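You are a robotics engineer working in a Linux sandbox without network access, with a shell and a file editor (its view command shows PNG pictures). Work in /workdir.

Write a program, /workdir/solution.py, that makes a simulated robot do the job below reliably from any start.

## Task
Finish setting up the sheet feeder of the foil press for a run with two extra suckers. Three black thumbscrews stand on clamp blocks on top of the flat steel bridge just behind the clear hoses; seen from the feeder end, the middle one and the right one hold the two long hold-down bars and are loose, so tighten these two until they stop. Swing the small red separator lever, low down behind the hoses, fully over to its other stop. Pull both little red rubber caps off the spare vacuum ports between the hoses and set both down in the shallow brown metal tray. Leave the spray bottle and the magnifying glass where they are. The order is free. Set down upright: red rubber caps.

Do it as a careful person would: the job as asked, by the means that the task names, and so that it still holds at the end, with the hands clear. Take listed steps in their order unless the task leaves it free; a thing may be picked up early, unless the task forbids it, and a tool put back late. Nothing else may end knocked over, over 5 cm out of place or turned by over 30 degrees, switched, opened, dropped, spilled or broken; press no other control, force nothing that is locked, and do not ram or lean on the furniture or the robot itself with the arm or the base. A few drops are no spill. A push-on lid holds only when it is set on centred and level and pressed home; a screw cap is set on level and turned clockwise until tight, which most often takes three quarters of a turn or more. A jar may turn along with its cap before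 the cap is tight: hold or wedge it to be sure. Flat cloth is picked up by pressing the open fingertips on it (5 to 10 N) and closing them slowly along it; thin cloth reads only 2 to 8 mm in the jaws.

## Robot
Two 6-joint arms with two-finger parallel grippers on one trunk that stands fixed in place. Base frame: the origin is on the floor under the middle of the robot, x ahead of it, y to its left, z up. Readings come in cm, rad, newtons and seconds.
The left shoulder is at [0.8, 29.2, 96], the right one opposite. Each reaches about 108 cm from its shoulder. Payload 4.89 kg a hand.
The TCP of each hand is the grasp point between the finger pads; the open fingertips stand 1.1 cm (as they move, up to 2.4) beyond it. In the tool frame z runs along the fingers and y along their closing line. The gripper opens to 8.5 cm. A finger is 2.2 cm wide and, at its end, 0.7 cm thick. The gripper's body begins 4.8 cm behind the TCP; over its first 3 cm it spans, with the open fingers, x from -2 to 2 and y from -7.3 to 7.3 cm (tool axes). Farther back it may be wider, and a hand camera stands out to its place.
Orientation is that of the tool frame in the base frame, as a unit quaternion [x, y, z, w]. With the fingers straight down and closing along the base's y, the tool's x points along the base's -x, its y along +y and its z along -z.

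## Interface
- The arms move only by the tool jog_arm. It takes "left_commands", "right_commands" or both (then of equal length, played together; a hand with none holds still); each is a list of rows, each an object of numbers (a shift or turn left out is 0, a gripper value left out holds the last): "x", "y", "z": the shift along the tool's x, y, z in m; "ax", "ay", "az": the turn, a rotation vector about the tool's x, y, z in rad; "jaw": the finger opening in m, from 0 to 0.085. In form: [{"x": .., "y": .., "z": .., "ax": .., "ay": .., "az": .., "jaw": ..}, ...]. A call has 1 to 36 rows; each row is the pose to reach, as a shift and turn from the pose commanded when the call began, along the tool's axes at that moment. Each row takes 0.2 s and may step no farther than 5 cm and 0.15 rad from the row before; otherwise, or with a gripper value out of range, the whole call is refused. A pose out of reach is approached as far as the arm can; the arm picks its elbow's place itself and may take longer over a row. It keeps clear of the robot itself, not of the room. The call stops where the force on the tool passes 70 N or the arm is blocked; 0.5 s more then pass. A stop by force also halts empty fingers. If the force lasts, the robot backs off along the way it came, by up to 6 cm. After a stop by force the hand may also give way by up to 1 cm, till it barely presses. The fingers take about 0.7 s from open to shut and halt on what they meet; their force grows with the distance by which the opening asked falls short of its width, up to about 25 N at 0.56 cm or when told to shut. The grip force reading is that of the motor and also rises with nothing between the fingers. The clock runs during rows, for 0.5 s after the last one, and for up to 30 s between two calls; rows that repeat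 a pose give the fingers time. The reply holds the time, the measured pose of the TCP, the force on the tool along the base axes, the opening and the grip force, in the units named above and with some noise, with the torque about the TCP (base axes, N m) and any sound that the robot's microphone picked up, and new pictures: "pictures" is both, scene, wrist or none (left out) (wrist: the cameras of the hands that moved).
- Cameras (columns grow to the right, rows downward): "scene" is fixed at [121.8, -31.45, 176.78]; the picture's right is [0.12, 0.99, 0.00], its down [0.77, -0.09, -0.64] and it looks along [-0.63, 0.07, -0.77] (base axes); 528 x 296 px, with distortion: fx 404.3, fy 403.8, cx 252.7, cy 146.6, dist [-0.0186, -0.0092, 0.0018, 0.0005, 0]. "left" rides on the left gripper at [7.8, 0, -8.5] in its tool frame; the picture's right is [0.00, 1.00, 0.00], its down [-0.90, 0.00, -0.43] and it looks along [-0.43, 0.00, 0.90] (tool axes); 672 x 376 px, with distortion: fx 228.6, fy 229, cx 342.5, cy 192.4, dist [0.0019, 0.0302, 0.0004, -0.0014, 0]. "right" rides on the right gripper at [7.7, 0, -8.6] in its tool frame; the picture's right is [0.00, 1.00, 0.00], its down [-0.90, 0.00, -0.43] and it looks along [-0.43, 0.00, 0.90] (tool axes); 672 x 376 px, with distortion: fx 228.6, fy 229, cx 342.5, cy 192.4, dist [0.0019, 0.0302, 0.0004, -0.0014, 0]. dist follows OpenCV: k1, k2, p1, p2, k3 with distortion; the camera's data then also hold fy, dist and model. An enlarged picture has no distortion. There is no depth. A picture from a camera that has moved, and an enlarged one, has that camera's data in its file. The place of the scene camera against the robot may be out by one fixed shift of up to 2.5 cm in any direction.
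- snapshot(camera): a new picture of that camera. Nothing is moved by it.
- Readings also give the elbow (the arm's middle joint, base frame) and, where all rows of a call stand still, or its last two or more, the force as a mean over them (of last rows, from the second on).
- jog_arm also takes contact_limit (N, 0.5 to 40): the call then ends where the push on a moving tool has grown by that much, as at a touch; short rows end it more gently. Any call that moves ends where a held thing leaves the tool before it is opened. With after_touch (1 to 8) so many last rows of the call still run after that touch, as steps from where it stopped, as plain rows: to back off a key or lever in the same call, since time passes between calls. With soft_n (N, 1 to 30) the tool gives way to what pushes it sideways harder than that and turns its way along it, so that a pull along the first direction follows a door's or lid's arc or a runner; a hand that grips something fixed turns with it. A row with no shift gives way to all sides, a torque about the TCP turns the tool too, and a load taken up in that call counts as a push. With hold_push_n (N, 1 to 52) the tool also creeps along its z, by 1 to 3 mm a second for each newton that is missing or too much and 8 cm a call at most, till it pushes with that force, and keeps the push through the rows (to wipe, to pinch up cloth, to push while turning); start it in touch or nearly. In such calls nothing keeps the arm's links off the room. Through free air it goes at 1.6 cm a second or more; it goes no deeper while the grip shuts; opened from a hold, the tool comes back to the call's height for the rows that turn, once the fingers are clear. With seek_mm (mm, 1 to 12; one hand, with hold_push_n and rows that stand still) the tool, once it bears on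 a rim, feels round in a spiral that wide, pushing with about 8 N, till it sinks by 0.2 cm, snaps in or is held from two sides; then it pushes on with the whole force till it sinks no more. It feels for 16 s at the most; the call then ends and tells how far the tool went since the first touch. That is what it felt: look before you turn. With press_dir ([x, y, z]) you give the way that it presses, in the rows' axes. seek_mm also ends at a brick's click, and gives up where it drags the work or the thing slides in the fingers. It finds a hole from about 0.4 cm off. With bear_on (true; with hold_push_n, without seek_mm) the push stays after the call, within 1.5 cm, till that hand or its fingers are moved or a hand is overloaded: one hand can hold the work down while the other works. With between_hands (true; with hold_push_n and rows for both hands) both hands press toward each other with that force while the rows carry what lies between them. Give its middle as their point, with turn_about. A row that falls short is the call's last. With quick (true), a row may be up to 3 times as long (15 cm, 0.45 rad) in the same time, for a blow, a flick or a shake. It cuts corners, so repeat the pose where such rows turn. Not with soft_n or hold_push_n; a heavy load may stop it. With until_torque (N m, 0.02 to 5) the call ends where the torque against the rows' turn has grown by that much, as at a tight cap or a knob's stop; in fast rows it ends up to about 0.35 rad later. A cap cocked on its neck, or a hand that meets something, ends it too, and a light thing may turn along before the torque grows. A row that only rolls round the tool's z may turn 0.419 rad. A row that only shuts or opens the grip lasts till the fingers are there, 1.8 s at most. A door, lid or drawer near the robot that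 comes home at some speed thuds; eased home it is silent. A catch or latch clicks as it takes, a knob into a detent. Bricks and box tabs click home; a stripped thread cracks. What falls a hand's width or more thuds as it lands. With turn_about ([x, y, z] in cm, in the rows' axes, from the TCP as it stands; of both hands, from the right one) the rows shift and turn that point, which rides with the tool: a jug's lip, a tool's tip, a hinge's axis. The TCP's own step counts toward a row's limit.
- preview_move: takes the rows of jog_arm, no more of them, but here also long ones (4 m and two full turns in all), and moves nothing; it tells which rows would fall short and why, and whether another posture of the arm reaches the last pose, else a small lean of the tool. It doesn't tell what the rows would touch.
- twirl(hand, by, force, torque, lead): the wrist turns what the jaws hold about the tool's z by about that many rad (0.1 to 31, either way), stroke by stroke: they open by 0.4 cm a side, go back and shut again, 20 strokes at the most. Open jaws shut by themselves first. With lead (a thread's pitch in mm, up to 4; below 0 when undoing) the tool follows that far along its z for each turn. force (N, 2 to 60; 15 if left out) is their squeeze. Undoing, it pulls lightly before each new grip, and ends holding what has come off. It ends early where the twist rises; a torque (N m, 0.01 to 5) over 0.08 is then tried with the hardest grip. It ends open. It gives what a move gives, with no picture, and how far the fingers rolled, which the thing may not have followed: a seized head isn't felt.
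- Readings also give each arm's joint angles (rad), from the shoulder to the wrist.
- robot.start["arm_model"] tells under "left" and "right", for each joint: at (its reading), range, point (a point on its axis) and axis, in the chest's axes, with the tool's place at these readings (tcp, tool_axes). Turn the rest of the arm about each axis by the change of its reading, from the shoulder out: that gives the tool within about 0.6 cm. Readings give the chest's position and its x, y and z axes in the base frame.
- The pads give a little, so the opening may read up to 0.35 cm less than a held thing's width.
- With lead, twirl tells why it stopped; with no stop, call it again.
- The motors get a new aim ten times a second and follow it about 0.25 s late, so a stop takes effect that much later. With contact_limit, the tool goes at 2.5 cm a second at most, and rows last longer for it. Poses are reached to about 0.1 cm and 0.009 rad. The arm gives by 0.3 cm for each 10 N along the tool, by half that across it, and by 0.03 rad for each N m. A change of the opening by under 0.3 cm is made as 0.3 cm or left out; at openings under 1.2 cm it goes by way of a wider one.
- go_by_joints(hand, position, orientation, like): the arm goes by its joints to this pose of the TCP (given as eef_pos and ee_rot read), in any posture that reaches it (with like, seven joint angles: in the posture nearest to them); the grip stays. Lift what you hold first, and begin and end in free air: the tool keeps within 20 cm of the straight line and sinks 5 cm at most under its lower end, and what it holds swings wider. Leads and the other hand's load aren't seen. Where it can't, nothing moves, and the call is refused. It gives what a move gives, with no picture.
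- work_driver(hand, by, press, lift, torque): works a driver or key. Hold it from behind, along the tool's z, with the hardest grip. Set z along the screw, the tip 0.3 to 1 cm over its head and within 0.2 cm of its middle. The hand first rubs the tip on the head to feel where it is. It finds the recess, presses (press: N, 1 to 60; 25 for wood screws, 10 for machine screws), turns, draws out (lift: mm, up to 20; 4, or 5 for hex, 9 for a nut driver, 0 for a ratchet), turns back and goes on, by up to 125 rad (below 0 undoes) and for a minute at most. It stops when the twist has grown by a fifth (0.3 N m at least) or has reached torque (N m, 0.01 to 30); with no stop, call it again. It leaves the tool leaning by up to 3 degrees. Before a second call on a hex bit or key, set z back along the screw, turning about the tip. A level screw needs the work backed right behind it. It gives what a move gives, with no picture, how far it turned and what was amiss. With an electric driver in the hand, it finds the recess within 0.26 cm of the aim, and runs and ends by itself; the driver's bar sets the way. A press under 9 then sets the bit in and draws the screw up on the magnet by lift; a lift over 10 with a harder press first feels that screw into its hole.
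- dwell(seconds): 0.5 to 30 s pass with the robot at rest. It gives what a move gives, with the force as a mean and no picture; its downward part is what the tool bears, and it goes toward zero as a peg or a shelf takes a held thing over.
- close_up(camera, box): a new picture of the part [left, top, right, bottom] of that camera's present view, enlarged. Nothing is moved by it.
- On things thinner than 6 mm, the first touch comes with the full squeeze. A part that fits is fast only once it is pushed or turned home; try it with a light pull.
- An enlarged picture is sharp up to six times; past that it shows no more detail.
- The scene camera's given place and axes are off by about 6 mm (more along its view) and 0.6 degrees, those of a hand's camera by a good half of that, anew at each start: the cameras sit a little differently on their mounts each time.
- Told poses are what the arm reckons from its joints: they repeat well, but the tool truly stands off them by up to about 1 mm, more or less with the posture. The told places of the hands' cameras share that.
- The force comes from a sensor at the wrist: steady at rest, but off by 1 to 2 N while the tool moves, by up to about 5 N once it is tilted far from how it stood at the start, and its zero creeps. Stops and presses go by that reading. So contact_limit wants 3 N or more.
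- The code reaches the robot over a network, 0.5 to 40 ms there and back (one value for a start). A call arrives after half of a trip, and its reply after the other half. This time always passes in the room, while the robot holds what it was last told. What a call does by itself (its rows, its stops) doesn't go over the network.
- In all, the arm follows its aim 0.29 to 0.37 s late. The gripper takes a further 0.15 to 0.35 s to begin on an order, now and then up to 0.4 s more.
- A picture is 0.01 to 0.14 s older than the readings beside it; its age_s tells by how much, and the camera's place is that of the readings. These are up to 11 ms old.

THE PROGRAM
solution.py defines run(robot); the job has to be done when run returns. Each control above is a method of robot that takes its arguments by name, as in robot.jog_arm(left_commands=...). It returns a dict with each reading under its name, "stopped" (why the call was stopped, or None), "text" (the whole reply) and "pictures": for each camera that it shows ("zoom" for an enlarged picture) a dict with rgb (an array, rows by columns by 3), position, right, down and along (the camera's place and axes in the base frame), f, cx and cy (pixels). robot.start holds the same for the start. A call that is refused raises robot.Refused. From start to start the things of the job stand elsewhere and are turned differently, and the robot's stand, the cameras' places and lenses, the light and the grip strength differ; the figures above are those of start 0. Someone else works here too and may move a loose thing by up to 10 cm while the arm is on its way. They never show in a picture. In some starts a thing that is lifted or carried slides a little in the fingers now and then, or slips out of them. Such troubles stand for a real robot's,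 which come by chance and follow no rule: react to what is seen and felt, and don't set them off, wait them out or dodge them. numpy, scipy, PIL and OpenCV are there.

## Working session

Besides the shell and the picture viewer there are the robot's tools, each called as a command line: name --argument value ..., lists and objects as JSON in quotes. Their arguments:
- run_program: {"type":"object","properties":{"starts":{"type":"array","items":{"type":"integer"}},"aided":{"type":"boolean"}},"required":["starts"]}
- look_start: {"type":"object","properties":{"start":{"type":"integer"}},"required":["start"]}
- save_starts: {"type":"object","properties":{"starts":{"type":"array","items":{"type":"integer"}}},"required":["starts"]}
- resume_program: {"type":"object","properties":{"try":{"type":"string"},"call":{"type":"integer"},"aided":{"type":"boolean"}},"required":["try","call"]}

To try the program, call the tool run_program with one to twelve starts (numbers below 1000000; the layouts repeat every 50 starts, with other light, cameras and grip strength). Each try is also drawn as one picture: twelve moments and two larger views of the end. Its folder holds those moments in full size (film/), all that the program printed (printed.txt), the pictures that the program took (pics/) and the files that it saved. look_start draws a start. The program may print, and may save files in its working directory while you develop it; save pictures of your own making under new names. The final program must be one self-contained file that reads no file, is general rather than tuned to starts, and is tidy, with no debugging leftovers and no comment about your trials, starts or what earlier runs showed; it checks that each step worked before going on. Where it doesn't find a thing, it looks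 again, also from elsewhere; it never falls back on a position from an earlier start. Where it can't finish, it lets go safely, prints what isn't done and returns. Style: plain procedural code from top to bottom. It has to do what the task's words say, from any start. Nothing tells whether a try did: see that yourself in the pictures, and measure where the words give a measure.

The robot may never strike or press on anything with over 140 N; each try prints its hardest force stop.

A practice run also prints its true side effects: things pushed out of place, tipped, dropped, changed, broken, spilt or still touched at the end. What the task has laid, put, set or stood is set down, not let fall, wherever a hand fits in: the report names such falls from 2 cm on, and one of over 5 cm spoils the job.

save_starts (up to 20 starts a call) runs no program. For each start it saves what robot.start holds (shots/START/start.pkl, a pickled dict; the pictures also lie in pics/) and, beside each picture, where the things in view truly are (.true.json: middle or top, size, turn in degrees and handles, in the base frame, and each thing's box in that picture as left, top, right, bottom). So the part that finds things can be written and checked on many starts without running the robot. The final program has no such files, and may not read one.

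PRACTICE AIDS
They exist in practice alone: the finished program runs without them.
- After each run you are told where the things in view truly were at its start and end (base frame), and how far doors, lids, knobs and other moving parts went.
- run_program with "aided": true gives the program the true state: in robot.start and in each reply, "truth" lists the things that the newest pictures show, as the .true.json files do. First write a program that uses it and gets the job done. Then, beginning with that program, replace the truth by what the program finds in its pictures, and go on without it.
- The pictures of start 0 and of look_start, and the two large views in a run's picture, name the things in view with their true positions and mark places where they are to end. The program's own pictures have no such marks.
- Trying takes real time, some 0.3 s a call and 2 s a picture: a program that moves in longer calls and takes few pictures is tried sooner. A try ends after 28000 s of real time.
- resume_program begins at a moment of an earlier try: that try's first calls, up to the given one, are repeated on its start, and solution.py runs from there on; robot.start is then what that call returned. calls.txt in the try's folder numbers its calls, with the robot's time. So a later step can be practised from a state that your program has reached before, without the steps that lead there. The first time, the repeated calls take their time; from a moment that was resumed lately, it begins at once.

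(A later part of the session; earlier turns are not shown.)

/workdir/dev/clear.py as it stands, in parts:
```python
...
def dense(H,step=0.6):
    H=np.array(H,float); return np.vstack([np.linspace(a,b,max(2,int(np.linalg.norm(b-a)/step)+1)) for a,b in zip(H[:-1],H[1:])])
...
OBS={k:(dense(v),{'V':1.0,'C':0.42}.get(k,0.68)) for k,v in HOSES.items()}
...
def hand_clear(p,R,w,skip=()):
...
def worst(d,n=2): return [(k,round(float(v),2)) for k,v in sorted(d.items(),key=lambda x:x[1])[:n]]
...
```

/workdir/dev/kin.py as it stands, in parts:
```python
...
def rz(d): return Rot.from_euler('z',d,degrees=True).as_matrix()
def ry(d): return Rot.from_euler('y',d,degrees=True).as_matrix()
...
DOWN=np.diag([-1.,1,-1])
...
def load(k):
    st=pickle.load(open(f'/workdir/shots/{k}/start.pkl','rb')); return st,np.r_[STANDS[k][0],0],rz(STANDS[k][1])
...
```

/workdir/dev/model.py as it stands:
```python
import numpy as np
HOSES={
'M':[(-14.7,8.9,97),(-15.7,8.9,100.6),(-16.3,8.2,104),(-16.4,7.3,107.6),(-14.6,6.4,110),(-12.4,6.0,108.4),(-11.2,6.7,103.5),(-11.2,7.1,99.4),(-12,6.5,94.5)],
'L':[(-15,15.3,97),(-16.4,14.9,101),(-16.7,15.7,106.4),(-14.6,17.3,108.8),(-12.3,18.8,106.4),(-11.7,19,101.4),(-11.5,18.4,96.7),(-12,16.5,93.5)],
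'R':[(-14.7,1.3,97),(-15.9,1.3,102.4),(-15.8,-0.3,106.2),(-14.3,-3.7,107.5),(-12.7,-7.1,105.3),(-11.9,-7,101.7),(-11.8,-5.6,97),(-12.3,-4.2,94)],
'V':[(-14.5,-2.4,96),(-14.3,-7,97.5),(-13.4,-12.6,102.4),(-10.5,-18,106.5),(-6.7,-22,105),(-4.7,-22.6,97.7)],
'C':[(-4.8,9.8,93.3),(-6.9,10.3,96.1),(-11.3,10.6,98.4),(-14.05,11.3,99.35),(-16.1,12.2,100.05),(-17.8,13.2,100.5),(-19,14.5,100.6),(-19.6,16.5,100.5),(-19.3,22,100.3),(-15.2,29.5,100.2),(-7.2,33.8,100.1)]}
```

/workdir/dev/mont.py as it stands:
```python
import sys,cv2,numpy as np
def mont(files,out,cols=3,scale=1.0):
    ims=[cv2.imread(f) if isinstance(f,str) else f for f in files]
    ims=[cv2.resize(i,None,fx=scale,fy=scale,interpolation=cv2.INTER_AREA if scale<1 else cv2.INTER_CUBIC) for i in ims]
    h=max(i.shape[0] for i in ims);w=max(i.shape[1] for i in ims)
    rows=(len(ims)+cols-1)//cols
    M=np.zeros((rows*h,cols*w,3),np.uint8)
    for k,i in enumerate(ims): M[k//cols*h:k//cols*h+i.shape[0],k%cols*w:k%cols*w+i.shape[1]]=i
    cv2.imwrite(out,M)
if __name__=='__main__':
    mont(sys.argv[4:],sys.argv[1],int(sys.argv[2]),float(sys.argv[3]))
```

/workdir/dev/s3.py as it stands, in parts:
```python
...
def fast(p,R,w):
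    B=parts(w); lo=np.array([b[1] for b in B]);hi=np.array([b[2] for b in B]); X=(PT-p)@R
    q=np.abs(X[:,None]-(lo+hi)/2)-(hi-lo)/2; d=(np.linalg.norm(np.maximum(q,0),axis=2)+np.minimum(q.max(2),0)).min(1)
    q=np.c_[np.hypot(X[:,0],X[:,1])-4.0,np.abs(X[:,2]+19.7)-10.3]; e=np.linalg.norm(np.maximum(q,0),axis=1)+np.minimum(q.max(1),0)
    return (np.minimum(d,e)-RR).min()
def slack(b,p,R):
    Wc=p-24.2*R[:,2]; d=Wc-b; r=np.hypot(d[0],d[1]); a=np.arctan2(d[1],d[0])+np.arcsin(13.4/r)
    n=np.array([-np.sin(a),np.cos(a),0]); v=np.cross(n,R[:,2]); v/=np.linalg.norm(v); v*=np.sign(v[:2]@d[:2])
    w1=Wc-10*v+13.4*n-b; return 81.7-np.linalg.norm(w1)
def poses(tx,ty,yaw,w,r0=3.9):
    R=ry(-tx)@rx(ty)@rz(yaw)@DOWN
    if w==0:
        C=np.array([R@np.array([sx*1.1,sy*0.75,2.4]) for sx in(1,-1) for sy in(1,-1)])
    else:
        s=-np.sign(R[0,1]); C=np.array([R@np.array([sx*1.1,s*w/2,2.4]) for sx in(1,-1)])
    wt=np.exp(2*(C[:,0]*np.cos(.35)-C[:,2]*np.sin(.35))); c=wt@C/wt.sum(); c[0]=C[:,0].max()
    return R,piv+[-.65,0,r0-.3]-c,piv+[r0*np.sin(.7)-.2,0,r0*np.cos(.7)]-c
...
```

View /tmp/m.png

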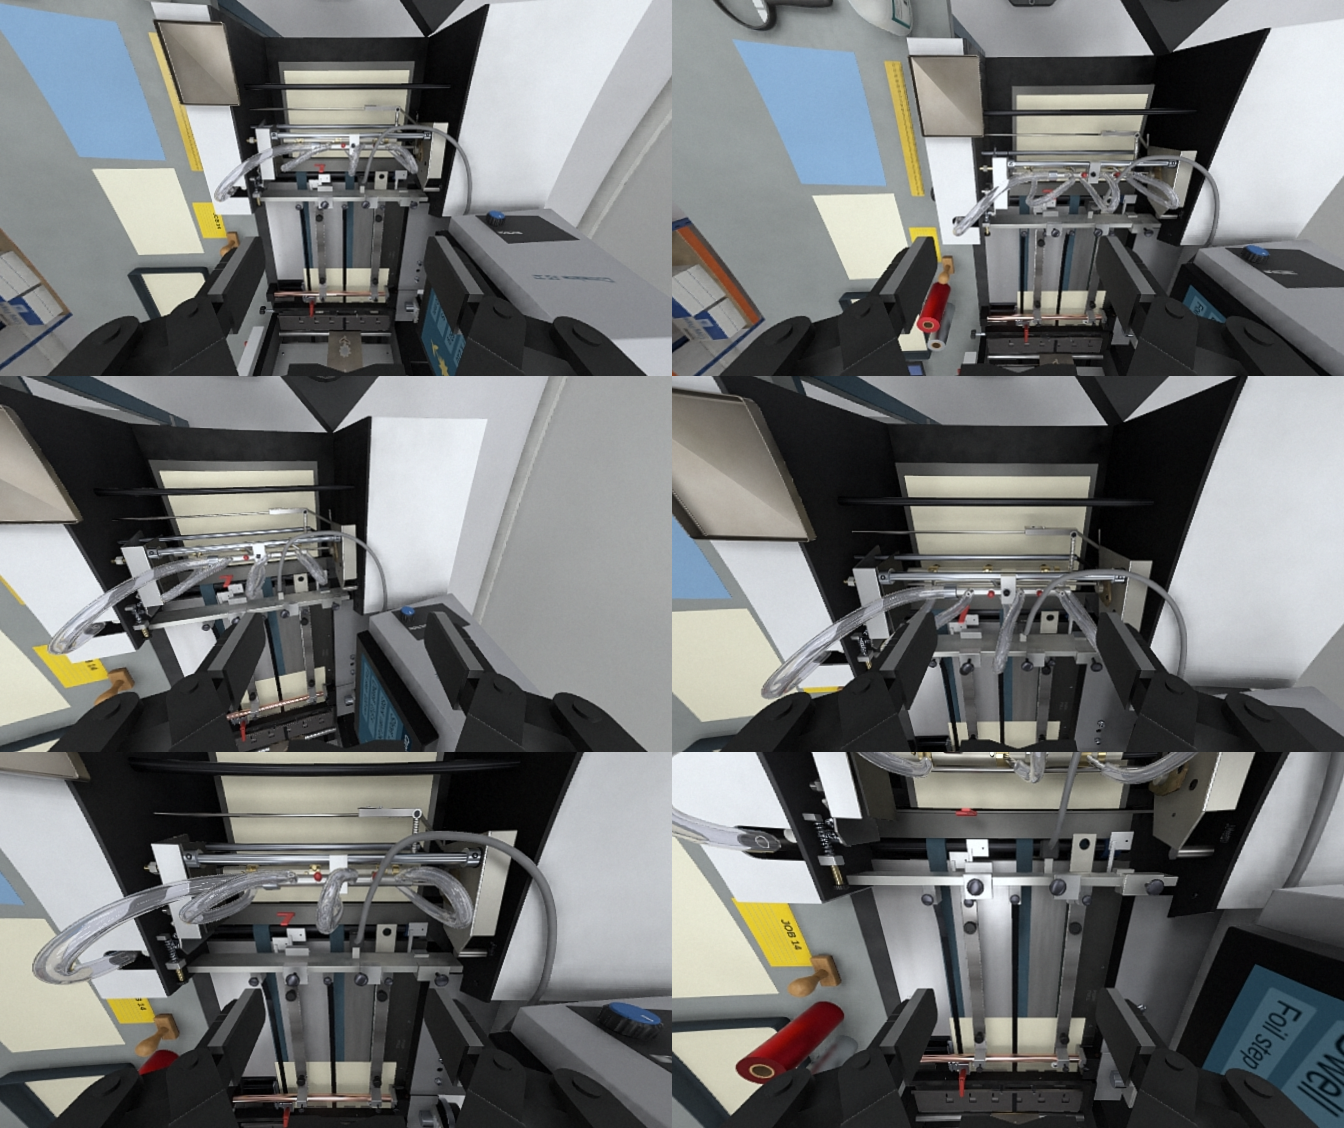

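View /tmp/m2.png

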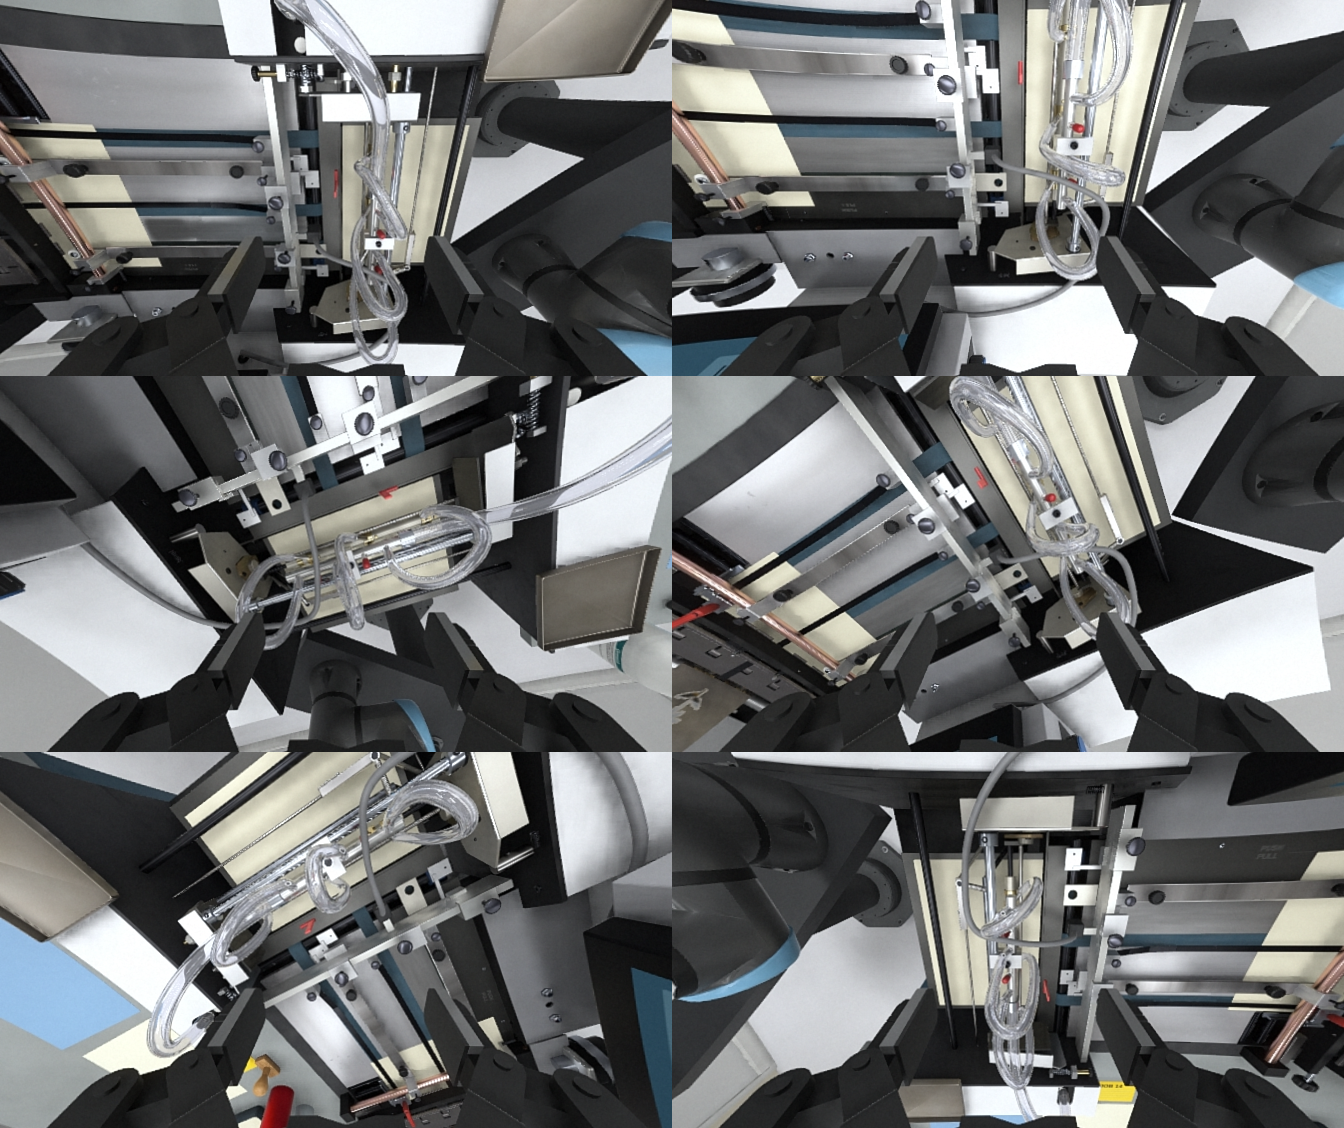

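```bash
cd /workdir; P=runs/005_start1/pics; python3 dev/mont.py /tmp/m.png 2 1 $P/009_zoom.png $P/010_zoom.png $P/013_zoom.png $P/014_zoom.png $P/018_zoom.png $P/019_zoom.png $P/026_zoom.png $P/027_zoom.png
cat > dev/s4.py <<'E'
from s3 import *
for k in (0,8,1,4,6):
    st,o,F=load(k); arm=Arm(st,'left'); b=F.T@(arm.pt[0]-o); print('stand',k)
    for yaw in (75,90,105,120):
      for ty in (-25,-15,-5):
        out=[]
        for end in(0,1):
            best=None
            for tx in np.arange(-25,30,1.):
                R,a,e=poses(tx,ty,yaw,2.0); p=e if end else a+[0,0,1.8]
                if slack(b,p,R)>0.5:
                    c=min(fast(p,R,2),9 if end else fast(a,R,2))
                    if best is None or c>best[1]: best=(tx,round(c,2),worst(hand_clear(p,R,2),1)[0][0])
            out.append(best)
        print('  ',yaw,ty,out)
    if k==1: break
E
cd dev; python3 s4.py
```

```text
stand 0
   75 -25 [(np.float64(-6.0), np.float64(-0.24), ('M', 'palm')), (np.float64(3.0), np.float64(0.84), ('M', 'knuckle'))]
   75 -15 [(np.float64(1.0), np.float64(-0.16), ('R', 'knuckle')), (np.float64(5.0), np.float64(1.44), ('R', 'cam'))]
   75 -5 [(np.float64(7.0), np.float64(-1.25), ('R', 'knuckle')), (np.float64(11.0), np.float64(0.67), ('R', 'cam'))]
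   90 -25 [(np.float64(-7.0), np.float64(-0.28), ('M', 'palm')), (np.float64(0.0), np.float64(1.19), ('M', 'palm'))]
   90 -15 [(np.float64(0.0), np.float64(0.44), ('R', 'knuckle')), (np.float64(5.0), np.float64(1.72), ('M', 'palm'))]
   90 -5 [(np.float64(7.0), np.float64(-0.58), ('R', 'knuckle')), (np.float64(11.0), np.float64(1.69), ('R', 'knuckle'))]
   105 -25 [(np.float64(-9.0), np.float64(-0.2), ('M', 'palm')), (np.float64(-3.0), np.float64(1.15), ('knobR', 'finger'))]
   105 -15 [(np.float64(-2.0), np.float64(-0.69), ('M', 'plug')), (np.float64(3.0), np.float64(1.44), ('M', 'plug'))]
   105 -5 [(np.float64(5.0), np.float64(-1.17), ('M', 'plug')), (np.float64(9.0), np.float64(0.31), ('M', 'plug'))]
   120 -25 [(np.float64(-10.0), np.float64(-0.52), ('M', 'plug')), (np.float64(-5.0), np.float64(1.23), ('M', 'plug'))]
   120 -15 [(np.float64(2.0), np.float64(-1.27), ('M', 'plug')), (np.float64(1.0), np.float64(0.02), ('M', 'plug'))]
   120 -5 [(np.float64(15.0), np.float64(-0.88), ('M', 'plug')), (np.float64(8.0), np.float64(-0.59), ('M', 'plug'))]
stand 8
   75 -25 [(np.float64(-11.0), np.float64(0.46), ('M', 'knuckle')), (np.float64(3.0), np.float64(0.84), ('M', 'knuckle'))]
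   75 -15 [(np.float64(-5.0), np.float64(0.66), ('R', 'knuckle')), (np.float64(3.0), np.float64(1.66), ('knobR', 'finger'))]
   75 -5 [(np.float64(1.0), np.float64(-0.28), ('R', 'knuckle')), (np.float64(5.0), np.float64(1.72), ('R', 'cam'))]
   90 -25 [(np.float64(-12.0), np.float64(0.4), ('M', 'palm')), (np.float64(0.0), np.float64(1.19), ('M', 'palm'))]
   90 -15 [(np.float64(-6.0), np.float64(1.24), ('M', 'palm')), (np.float64(5.0), np.float64(1.72), ('M', 'palm'))]
   90 -5 [(np.float64(1.0), np.float64(-0.04), ('R', 'knuckle')), (np.float64(9.0), np.float64(1.94), ('clampR', 'finger'))]
   105 -25 [(np.float64(-14.0), np.float64(0.4), ('M', 'palm')), (np.float64(-3.0), np.float64(1.15), ('knobR', 'finger'))]
   105 -15 [(np.float64(-7.0), np.float64(-0.05), ('M', 'plug')), (np.float64(2.0), np.float64(1.49), ('knobR', 'finger'))]
   105 -5 [(np.float64(-1.0), np.float64(-0.56), ('M', 'plug')), (np.float64(3.0), np.float64(1.28), ('M', 'plug'))]
   120 -25 [(np.float64(-16.0), np.float64(0.07), ('M', 'plug')), (np.float64(-6.0), np.float64(1.25), ('clampR', 'finger'))]
   120 -15 [(np.float64(-9.0), np.float64(-1.02), ('M', 'plug')), (np.float64(-4.0), np.float64(0.68), ('M', 'plug'))]
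   120 -5 [(np.float64(15.0), np.float64(-0.88), ('M', 'plug')), (np.float64(2.0), np.float64(0.3), ('M', 'plug'))]
stand 1
   75 -25 [(np.float64(-25.0), np.float64(0.57), ('M', 'knuckle')), (np.float64(3.0), np.float64(0.84), ('M', 'knuckle'))]
   75 -15 [(np.float64(-12.0), np.float64(1.51), ('M', 'knuckle')), (np.float64(3.0), np.float64(1.66), ('knobR', 'finger'))]
   75 -5 [(np.float64(-15.0), np.float64(1.95), ('R', 'knuckle')), (np.float64(4.0), np.float64(1.87), ('knobR', 'finger'))]
   90 -25 [(np.float64(-16.0), np.float64(0.83), ('M', 'knuckle')), (np.float64(0.0), np.float64(1.19), ('M', 'palm'))]
   90 -15 [(np.float64(-14.0), np.float64(2.05), ('M', 'palm')), (np.float64(5.0), np.float64(1.72), ('M', 'palm'))]
   90 -5 [(np.float64(-14.0), np.float64(2.0), ('R', 'knuckle')), (np.float64(9.0), np.float64(1.94), ('clampR', 'finger'))]
   105 -25 [(np.float64(-24.0), np.float64(1.51), ('M', 'knuckle')), (np.float64(-3.0), np.float64(1.15), ('knobR', 'finger'))]
   105 -15 [(np.float64(-19.0), np.float64(1.54), ('M', 'plug')), (np.float64(2.0), np.float64(1.49), ('knobR', 'finger'))]
   105 -5 [(np.float64(-17.0), np.float64(1.58), ('M', 'plug')), (np.float64(2.0), np.float64(1.44), ('M', 'plug'))]
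   120 -25 [(np.float64(-25.0), np.float64(1.03), ('M', 'plug')), (np.float64(-6.0), np.float64(1.25), ('clampR', 'finger'))]
   120 -15 [(np.float64(-25.0), np.float64(0.92), ('M', 'plug')), (np.float64(-9.0), np.float64(1.42), ('M', 'plug'))]
   120 -5 [(np.float64(-25.0), np.float64(1.77), ('M', 'plug')), (np.float64(-7.0), np.float64(1.36), ('knobR', 'finger'))]
```

View /tmp/m.png

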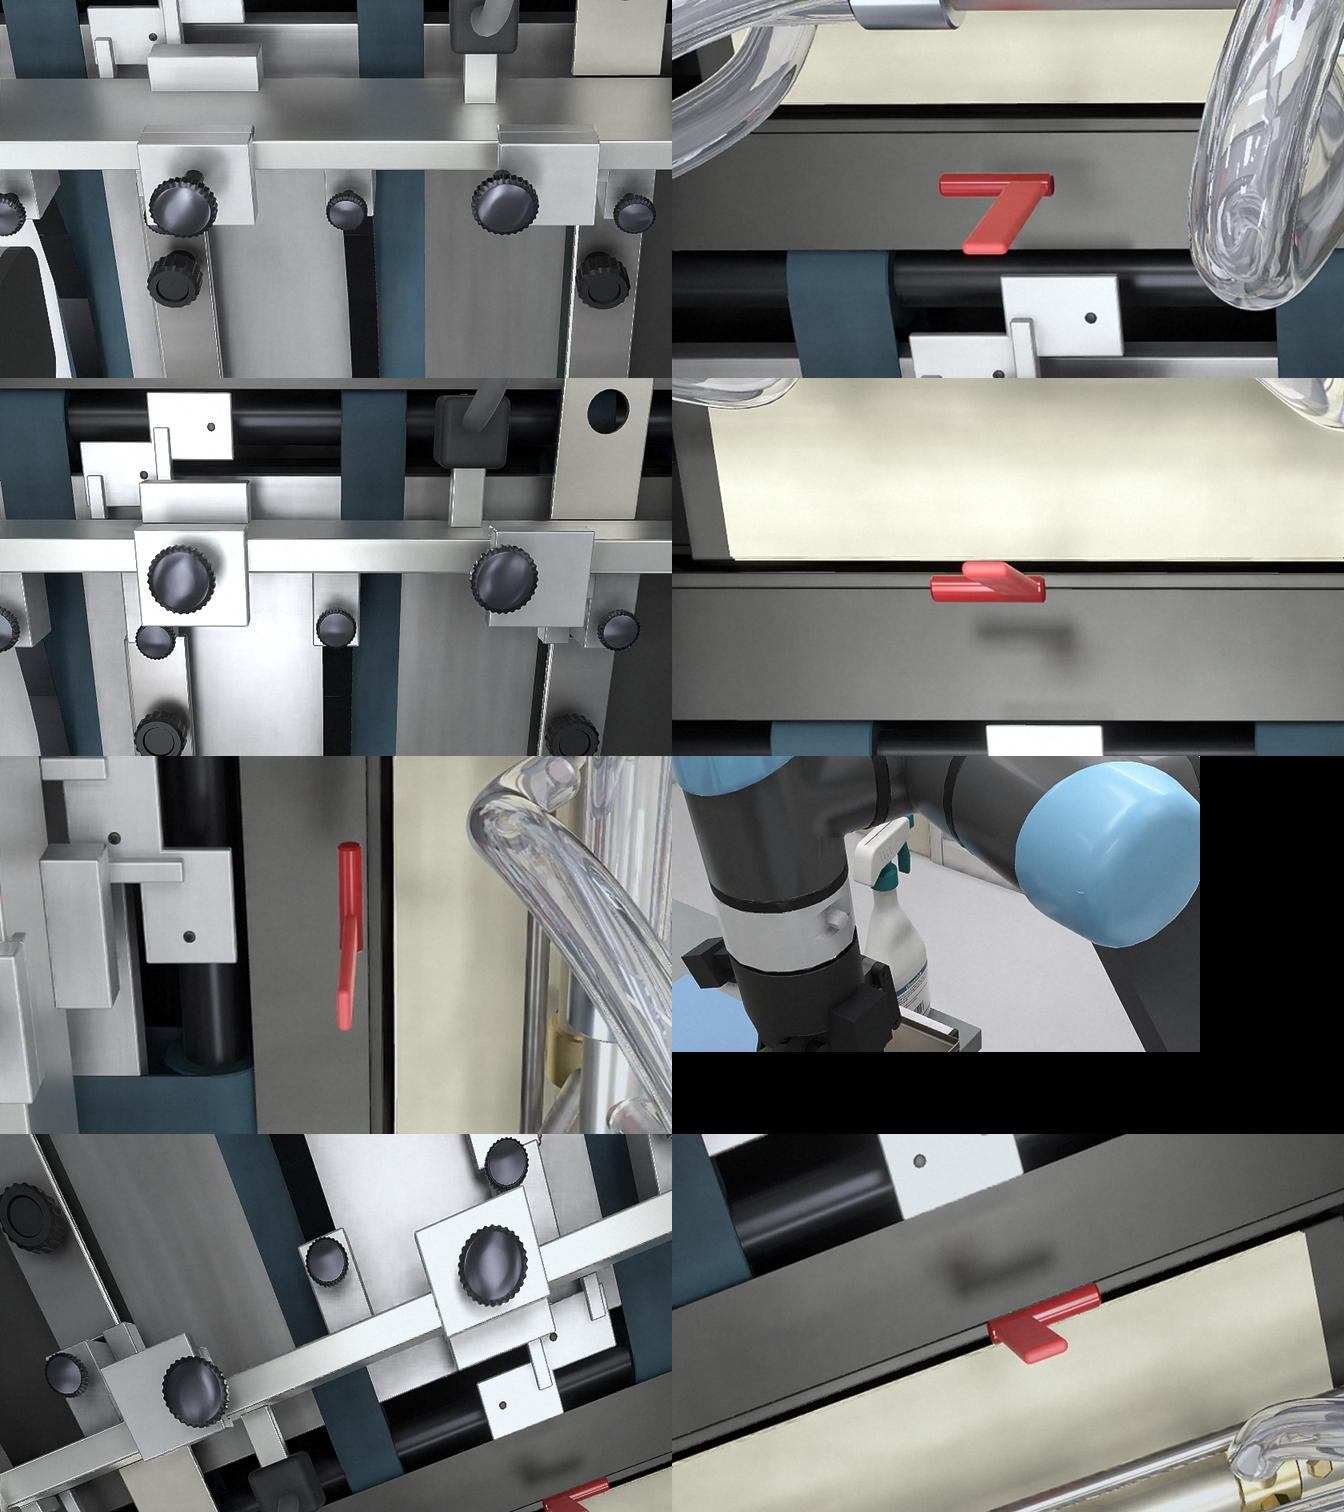

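```bash
cd /workdir; cut -c1-200 runs/006_start1/printed.txt | head -120
```

```text
pre     t3.1 at [-21.58   4.72 103.82] err [-0.04 -0.03  0.05] [-0.003 -0.001 -0.003] F [-1.1 -0.9  1.5] T [0.04 0.04 0.14] w 2.04 0.1 
dwell   t4.6 at [-21.56   4.72 103.77] err [-0.02 -0.03  0.  ] [-0.     0.002 -0.001] F [-0.6 -1.2  2. ] T [0.07 0.11 0.19] w 2.04 0.1 
d3      t6.6 at [-19.24   4.73 101.86] err [-0.04 -0.02 -0.02] [-0.002  0.003 -0.003] F [-0.4 -1.3  1.2] T [0.07 0.07 0.16] w 2.04 0.0 
      * right red port cap [-15.6   4.8  98.2] {'tilt': 21, 'yaw': -46.0}
      * left red port cap [-15.6  11.9  98.2] {'tilt': 21, 'yaw': -46.0}
      * middle sucker hose [-13.9   7.3 102.2] {}
d2      t7.7 at [-18.41   4.78 101.24] err [ 0.02  0.03 -0.01] [-0.     0.002 -0.001] F [-0.6 -0.8  2.1] T [0.03 0.16 0.13] w 2.04 0.1 
d1      t8.9 at [-17.67   4.74 100.57] err [-0.02 -0.01 -0.05] [-0.     0.002 -0.001] F [-0.5 -0.8  2.2] T [0.02 0.18 0.12] w 2.04 0.1 
d0      t10.2 at [-16.91   4.74  99.97] err [-0.04 -0.01 -0.02] [-0.     0.002 -0.001] F [-0.1 -1.3  2.3] T [0.07 0.24 0.16] w 2.04 0.1 
      * right red port cap [-15.6   4.8  98.2] {'tilt': 21, 'yaw': -46.0}
      * left red port cap [-15.6  11.9  98.2] {'tilt': 21, 'yaw': -46.0}
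      * middle sucker hose [-13.9   7.3 102.2] {}
grip    t11.7 at [-16.9    4.74  99.97] err [-0.03 -0.01 -0.02] [-0.     0.002 -0.001] F [-0.1 -0.5  2.1] T [0.04 0.21 0.07] w 1.04 37.2  heard: pop
      * right red port cap [-15.6   4.7  98.2] {'tilt': 22, 'yaw': -42.0}
      * left red port cap [-15.6  11.9  98.2] {'tilt': 21, 'yaw': -46.0}
pull0.4 t12.7 at [-17.03   4.73 100.34] err [-0.02 -0.02 -0.02] [-0.002  0.003 -0.003] F [-0.6 -0.8  1.8] T [0.04 0.11 0.11] w 1.04 36.7 
pull0.8 t13.9 at [-17.17   4.77 100.69] err [-0.01  0.02 -0.05] [-0.     0.002 -0.001] F [-0.1 -1.1  1. ] T [0.08 0.08 0.12] w 1.04 36.8 
pull1.2 t14.9 at [-17.26   4.7  101.07] err [ 0.04 -0.05 -0.04] [-0.     0.002 -0.001] F [-0.1 -0.6  0.7] T [0.04 0.04 0.07] w 1.04 37.2 
pull1.6 t16.2 at [-17.47   4.69 101.51] err [-0.03 -0.06  0.03] [-0.     0.002 -0.001] F [-0.  -1.4  0.7] T [0.09 0.06 0.14] w 1.04 36.8 
      * right red port cap [-16.1   4.7  99.7] {'tilt': 22, 'yaw': -42.0}
      * left red port cap [-15.6  11.9  98.2] {'tilt': 21, 'yaw': -46.0}
out     t18.7 at [-24.47   3.75 102.47] err [-0.02 -0.   -0.01] [-0.001  0.003 -0.004] F [-0.4 -0.6  1.6] T [0.01 0.13 0.09] w 1.04 36.9 
      * right red port cap [-23.1   3.7 100.7] {'tilt': 22, 'yaw': -42.0}
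      * left red port cap [-15.6  11.9  98.2] {'tilt': 21, 'yaw': -46.0}
over    t21.3 at [-31.24 -21.51 103.74] err [-0.09 -0.01  0.01] [-0.003 -0.003 -0.002] F [ 0.2 -0.5  0.6] T [0.04 0.08 0.04] w 1.04 36.9 
      * right red port cap [-30.6 -21.6 101.6] {'tilt': 1, 'yaw': -42.0}
      * shallow parts tray [-30.5 -21.5  99.4] {'yaw': -45.0}
      * left red port cap [-15.6  11.9  98.2] {'tilt': 21, 'yaw': -46.0}
      * shallow parts tray [-30.5 -21.5  99.7] {'tilt': 1, 'yaw': -45.0}
down    t25.2 at [-31.21 -21.48 102.36] err [-0.06  0.02  0.63] [-0.002 -0.001 -0.002] F [-0.5 -0.9  2. ] T [0.07 0.03 0.08] w 1.04 36.9 stopped in row 17 (left hand): the force on the tool changed by
      * right red port cap [-30.6 -21.6 100.2] {'tilt': 1, 'yaw': -42.0}
      * shallow parts tray [-30.5 -21.5  99.4] {'yaw': -45.0}
      * left red port cap [-15.6  11.9  98.2] {'tilt': 21, 'yaw': -46.0}
      * shallow parts tray [-30.5 -21.5  99.7] {'tilt': 1, 'yaw': -45.0}
grip    t26.2 at [-31.21 -21.48 102.36] err [0. 0. 0.] [0. 0. 0.] F [-0.1 -0.7  1.7] T [0.07 0.08 0.06] w 2.0 0.1 
      * right red port cap [-30.6 -21.6 100.2] {'tilt': 1, 'yaw': -42.0}
      * shallow parts tray [-30.5 -21.5  99.4] {'yaw': -45.0}
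      * left red port cap [-15.6  11.9  98.2] {'tilt': 21, 'yaw': -46.0}
      * shallow parts tray [-30.5 -21.5  99.7] {'tilt': 1, 'yaw': -45.0}
up      t28.0 at [-31.16 -21.54 108.22] err [-0.01 -0.04 -0.01] [ 0.004  0.003 -0.003] F [-0.7 -0.6  1.4] T [0.06 0.01 0.03] w 2.0 0.0 
      * right red port cap [-30.6 -21.6 100.2] {'tilt': 1, 'yaw': -42.0}
      * shallow parts tray [-30.5 -21.5  99.4] {'yaw': -45.0}
      * left red port cap [-15.6  11.9  98.2] {'tilt': 21, 'yaw': -46.0}
      * shallow parts tray [-30.5 -21.5  99.7] {'tilt': 1, 'yaw': -45.0}
        t29.3 at [-31.13 -13.52 116.21] err [ 0.02 -0.02 -0.02] [ 0.002  0.002 -0.003] F [-0.5 -0.1  0.6] T [-0.01 -0.06  0.02] w 2.0 0.1 
pre     t32.3 at [-21.54  11.87 103.9 ] err [-0.   -0.03  0.13] [ 0.001  0.004 -0.003] F [-0.8 -0.8  2.2] T [0.05 0.13 0.11] w 2.0 0.0 
dwell   t33.9 at [-21.55  11.86 103.81] err [-0.01 -0.04  0.04] [ 0.001  0.004 -0.001] F [-0.8 -1.3  2.5] T [0.08 0.19 0.17] w 2.0 0.2 
d3      t35.9 at [-19.4   11.92 102.05] err [-0.2   0.02  0.17] [0.005 0.011 0.004] F [-10.7   0.8   5.3] T [0.12 0.29 0.34] w 2.04 1.3 
      * right red port cap [-30.6 -21.6 100.2] {'tilt': 1, 'yaw': -42.0}
      * left red port cap [-15.6  11.9  98.2] {'tilt': 21, 'yaw': -46.0}
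      * middle sucker hose [-13.9   7.3 102.2] {}
d2      t37.1 at [-18.77  11.93 101.44] err [-0.35  0.03  0.19] [0.006 0.013 0.004] F [-11.8   1.5   5.4] T [0.13 0.35 0.32] w 2.08 1.6 
d1      t38.4 at [-17.97  11.95 100.82] err [-0.32  0.05  0.2 ] [0.006 0.013 0.004] F [-13.2   2.1   5.9] T [0.12 0.35 0.33] w 2.08 2.1 
d0      t39.4 at [-17.42  11.89 100.12] err [-0.55 -0.01  0.13] [0.005 0.018 0.005] F [-19.6  -1.2   7.4] T [0.18 0.55 0.48] w 2.04 1.0 
      * right red port cap [-30.6 -21.6 100.2] {'tilt': 1, 'yaw': -42.0}
      * left red port cap [-15.6  11.9  98.2] {'tilt': 21, 'yaw': -46.0}
      * middle sucker hose [-13.9   7.3 102.2] {}
grip    t40.7 at [-17.39  11.97 100.14] err [-0.51  0.07  0.15] [0.005 0.016 0.001] F [-17.8   0.7   6.5] T [0.13 0.5  0.21] w 1.0 36.2 
      * right red port cap [-30.6 -21.6 100.2] {'tilt': 1, 'yaw': -42.0}
      * left red port cap [-15.6  11.9  98.2] {'tilt': 21, 'yaw': -45.0}
pull0.4 t41.7 at [-17.4   11.96 100.36] err [-0.38  0.06 -0.  ] [0.006 0.015 0.006] F [-13.9   2.4   1.6] T [0.14 0.42 0.24] w 1.0 36.8  heard: pop
pull0.8 t43.0 at [-17.56  11.92 100.74] err [-0.4   0.02  0.  ] [0.004 0.014 0.005] F [-13.1   0.1   2.1] T [0.11 0.31 0.29] w 1.0 36.8 
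pull1.2 t44.0 at [-17.68  11.91 101.21] err [-0.38  0.01  0.1 ] [0.005 0.013 0.006] F [-12.4   0.8   3.4] T [0.06 0.38 0.17] w 1.0 36.6 
pull1.6 t45.2 at [-17.78  11.9  101.58] err [-0.34  0.    0.1 ] [0.004 0.01  0.006] F [-11.7   0.8   3.5] T [0.06 0.26 0.19] w 1.0 37.3 
      * right red port cap [-30.6 -21.6 100.2] {'tilt': 1, 'yaw': -42.0}
      * left red port cap [-15.9  11.8  99.7] {'tilt': 22, 'yaw': -44.0}
out     t47.7 at [-24.44  10.86 102.53] err [ 0.01 -0.04  0.05] [0.003 0.002 0.002] F [-0.  -0.8  1.3] T [0.02 0.12 0.09] w 1.0 36.7 
      * right red port cap [-30.6 -21.6 100.2] {'tilt': 1, 'yaw': -42.0}
      * left red port cap [-22.6  10.8 100.6] {'tilt': 22, 'yaw': -44.0}
over    t50.5 at [-31.2  -18.84 103.73] err [-0.06 -0.04  0.  ] [ 0.     0.    -0.002] F [-0.7 -1.1  1.4] T [0.09 0.02 0.08] w 1.0 37.0 
      * right red port cap [-30.6 -21.6 100.2] {'tilt': 1, 'yaw': -42.0}
      * shallow parts tray [-30.5 -21.5  99.4] {'yaw': -45.0}
      * left red port cap [-30.1 -19.  101.3] {'tilt': 5, 'yaw': -42.0}
      * shallow parts tray [-30.5 -21.5  99.7] {'tilt': 1, 'yaw': -45.0}
down    t53.5 at [-31.17 -18.84 102.77] err [-0.02 -0.04  1.04] [ 0.     0.    -0.002] F [-0.  -0.6  1.9] T [0.04 0.09 0.05] w 1.0 36.5 stopped in row 12 (left hand): the force on the tool changed by 
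      * right red port cap [-30.6 -21.6 100.2] {'tilt': 1, 'yaw': -42.0}
      * shallow parts tray [-30.5 -21.5  99.4] {'yaw': -45.0}
      * left red port cap [-30.1 -19.  100.3] {'tilt': 5, 'yaw': -42.0}
      * shallow parts tray [-30.5 -21.5  99.7] {'tilt': 1, 'yaw': -45.0}
grip    t54.8 at [-31.17 -18.84 102.77] err [0. 0. 0.] [0. 0. 0.] F [-0.1 -0.4  1.2] T [0.02 0.08 0.04] w 1.96 0.0 
      * right red port cap [-30.6 -21.6 100.2] {'tilt': 1, 'yaw': -42.0}
      * shallow parts tray [-30.5 -21.5  99.4] {'yaw': -45.0}
      * left red port cap [-30.1 -19.  100.3] {'tilt': 1, 'yaw': -42.0}
      * shallow parts tray [-30.5 -21.5  99.7] {'tilt': 1, 'yaw': -45.0}
up      t56.6 at [-31.13 -18.79 108.15] err [ 0.01  0.01 -0.08] [ 0.     0.    -0.002] F [-0.4  0.   0.6] T [-0.04 -0.01  0.01] w 1.96 0.1 
      * right red port cap [-30.6 -21.6 100.2] {'tilt': 1, 'yaw': -42.0}
      * shallow parts tray [-30.5 -21.5  99.4] {'yaw': -45.0}
      * left red port cap [-30.1 -19.  100.3] {'tilt': 1, 'yaw': -42.0}
      * shallow parts tray [-30.5 -21.5  99.7] {'tilt': 1, 'yaw': -45.0}
        t57.9 at [-31.08 -10.8  116.22] err [ 0.07  0.   -0.01] [-0.002  0.001  0.   ] F [-0.  -1.4  1.2] T [0.14 0.1  0.11] w 1.96 0.0 
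```

```bash
cd /workdir; ls runs/006_start1/pics | grep png | tr '\n' ' '; P=runs/005_start1/pics; python3 dev/mont.py /tmp/m.png 2 1 $P/037_left.png $P/039_zoom.png $P/040_left.png $P/041_zoom.png $P/021_zoom.png $P/033_zoom.png
```

```text
000_left.png 000_right.png 000_scene.png 003_left.png 005_zoom.png 008_left.png 009_zoom.png 010_zoom.png 011_left.png 013_zoom.png 018_left.png 019_zoom.png 020_zoom.png 021_left.png 023_left.png 024_zoom.png 025_left.png 027_zoom.png 028_left.png 029_left.png 030_zoom.png 035_left.png 036_zoom.png 040_left.png 041_zoom.png 042_zoom.png 043_left.png 044_zoom.png 050_left.png 051_zoom.png 052_zoom.png 053_left.png 054_left.png 056_zoom.png 057_left.png 058_zoom.png 059_left.png 060_left.png 062_zoom.png 
```

View /tmp/m.png

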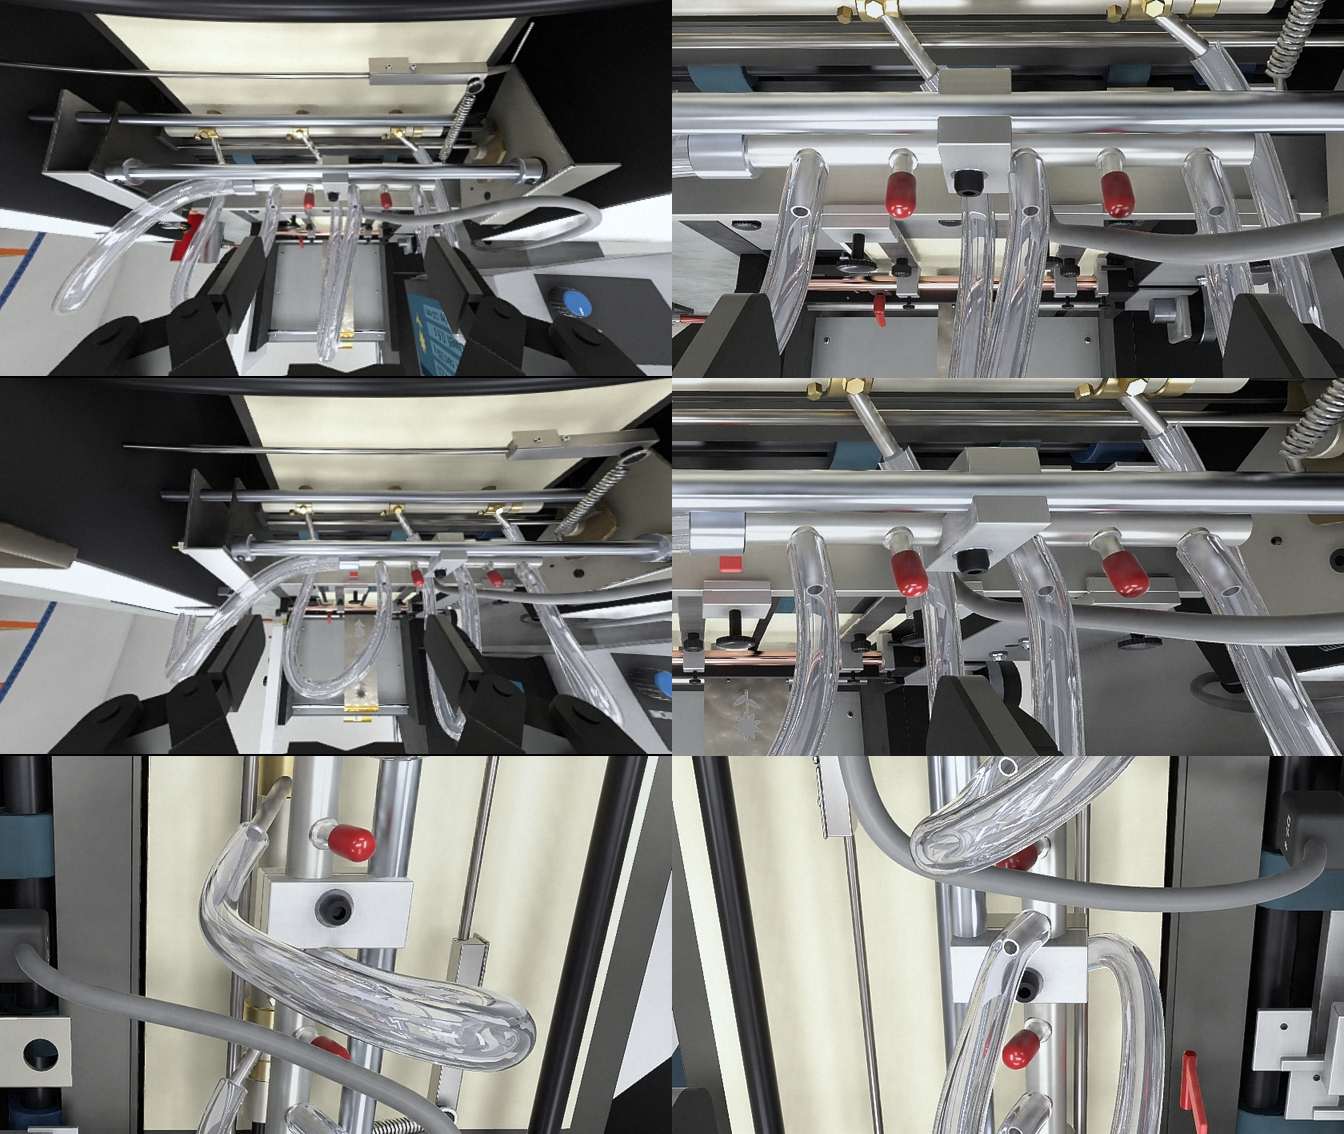

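```bash
cd /workdir/dev; cat > s5.py <<'E'
from clear import *
np.set_printoptions(precision=2,suppress=True,linewidth=200)
OBS['blackrod']=(dense([(-27.15,-15,91.8),(-27.15,29,91.8)]),0.6)
OBS['thinrod']=(dense([(-22.1,-10,90.2),(-22.1,22,90.2)]),0.4)
for k in ('bridge','clampR','clampL','knobR','knobL','console','bottle','V'): OBS.pop(k)
for k in 'CML': OBS[k]=(dense(HOSES[k],0.2),OBS[k][1])
c=np.array([-15.6,11.9,98.2]); res=[]
for psi in range(0,61,10):
  for phi in (20,30,40,50):
    for s in (-0.3,-0.6,-0.9,-1.2):
        Rc=ry(-21)@rz(psi); R=Rc@ry(-phi)@DOWN
        h=-0.5; cross=h-s*np.tan(np.radians(phi)); u=-s/np.cos(np.radians(phi))
        cover=min(0.45-cross,(2.2-u)/np.sin(np.radians(phi)))
        if cover<0.3: continue
        p=c+Rc@[s,0,h]-1.1*R[:,0]-2.4*R[:,2]
        d=hand_clear(p,R,1.7); d2=hand_clear(p+1.0*ry(-21)[:,2],R,1.0)
        cab=min(v for k,v in d.items() if k[0]=='C'); oth=worst({k:v for k,v in d.items() if k[0]!='C'},1)
        cab2=min(v for k,v in d2.items() if k[0]=='C')
        res.append((round(cab,2),psi,phi,s,'cover',round(cover,2),'pulled',round(cab2,2),oth))
res.sort(key=lambda r:-min(r[0],r[-1][0][1]))
for r in res[:30]: print(*r)
E
python3 s5.py
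```

```text
-0.33 20 50 -0.3 cover 0.59 pulled -0.79 [(('blackrod', 'cam'), 0.43)]
-0.43 10 50 -0.3 cover 0.59 pulled -0.8 [(('blackrod', 'cam'), 0.35)]
-0.43 30 50 -0.3 cover 0.59 pulled -0.77 [(('M', 'finger'), 0.37)]
-0.44 30 40 -0.6 cover 0.45 pulled -0.77 [(('M', 'finger'), -0.09)]
-0.47 30 30 -0.9 cover 0.43 pulled -0.77 [(('M', 'finger'), -0.42)]
-0.49 20 40 -0.6 cover 0.45 pulled -0.79 [(('M', 'finger'), 0.51)]
-0.57 40 50 -0.3 cover 0.59 pulled -0.78 [(('M', 'finger'), -0.22)]
-0.58 30 40 -0.3 cover 0.7 pulled -0.77 [(('M', 'finger'), -0.34)]
-0.61 0 50 -0.3 cover 0.59 pulled -0.82 [(('blackrod', 'cam'), 0.36)]
-0.58 40 40 -0.6 cover 0.45 pulled -0.78 [(('M', 'finger'), -0.62)]
-0.67 20 30 -0.9 cover 0.43 pulled -0.79 [(('M', 'finger'), 0.03)]
-0.68 10 40 -0.6 cover 0.45 pulled -0.8 [(('M', 'finger'), 0.72)]
-0.71 20 40 -0.3 cover 0.7 pulled -0.79 [(('M', 'finger'), 0.23)]
-0.71 30 30 -0.6 cover 0.6 pulled -0.77 [(('M', 'finger'), -0.48)]
-0.71 50 50 -0.3 cover 0.59 pulled -0.78 [(('M', 'finger'), -0.68)]
-0.72 0 20 -0.3 cover 0.84 pulled -0.77 [(('L', 'finger'), -0.63)]
-0.42 40 30 -0.9 cover 0.43 pulled -0.78 [(('M', 'finger'), -0.74)]
-0.75 40 40 -0.3 cover 0.7 pulled -0.78 [(('M', 'finger'), -0.68)]
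-0.77 0 20 -0.6 cover 0.73 pulled -0.82 [(('L', 'finger'), -0.43)]
-0.77 0 20 -0.9 cover 0.62 pulled -0.82 [(('L', 'finger'), -0.13)]
-0.77 0 20 -1.2 cover 0.51 pulled -0.82 [(('L', 'finger'), 0.14)]
-0.77 0 30 -0.6 cover 0.6 pulled -0.82 [(('L', 'finger'), 0.38)]
-0.77 0 30 -0.9 cover 0.43 pulled -0.82 [(('L', 'finger'), 0.61)]
-0.77 0 40 -0.6 cover 0.45 pulled -0.82 [(('M', 'finger'), 0.67)]
-0.78 20 20 -0.6 cover 0.73 pulled -0.79 [(('M', 'finger'), -0.72)]
-0.78 20 20 -0.9 cover 0.62 pulled -0.79 [(('M', 'finger'), -0.51)]
-0.78 20 20 -1.2 cover 0.51 pulled -0.79 [(('M', 'finger'), -0.36)]
-0.78 20 30 -0.3 cover 0.78 pulled -0.79 [(('M', 'finger'), -0.35)]
-0.78 20 30 -0.6 cover 0.6 pulled -0.79 [(('M', 'finger'), -0.21)]
-0.64 30 20 -1.2 cover 0.51 pulled -0.77 [(('M', 'finger'), -0.78)]
```

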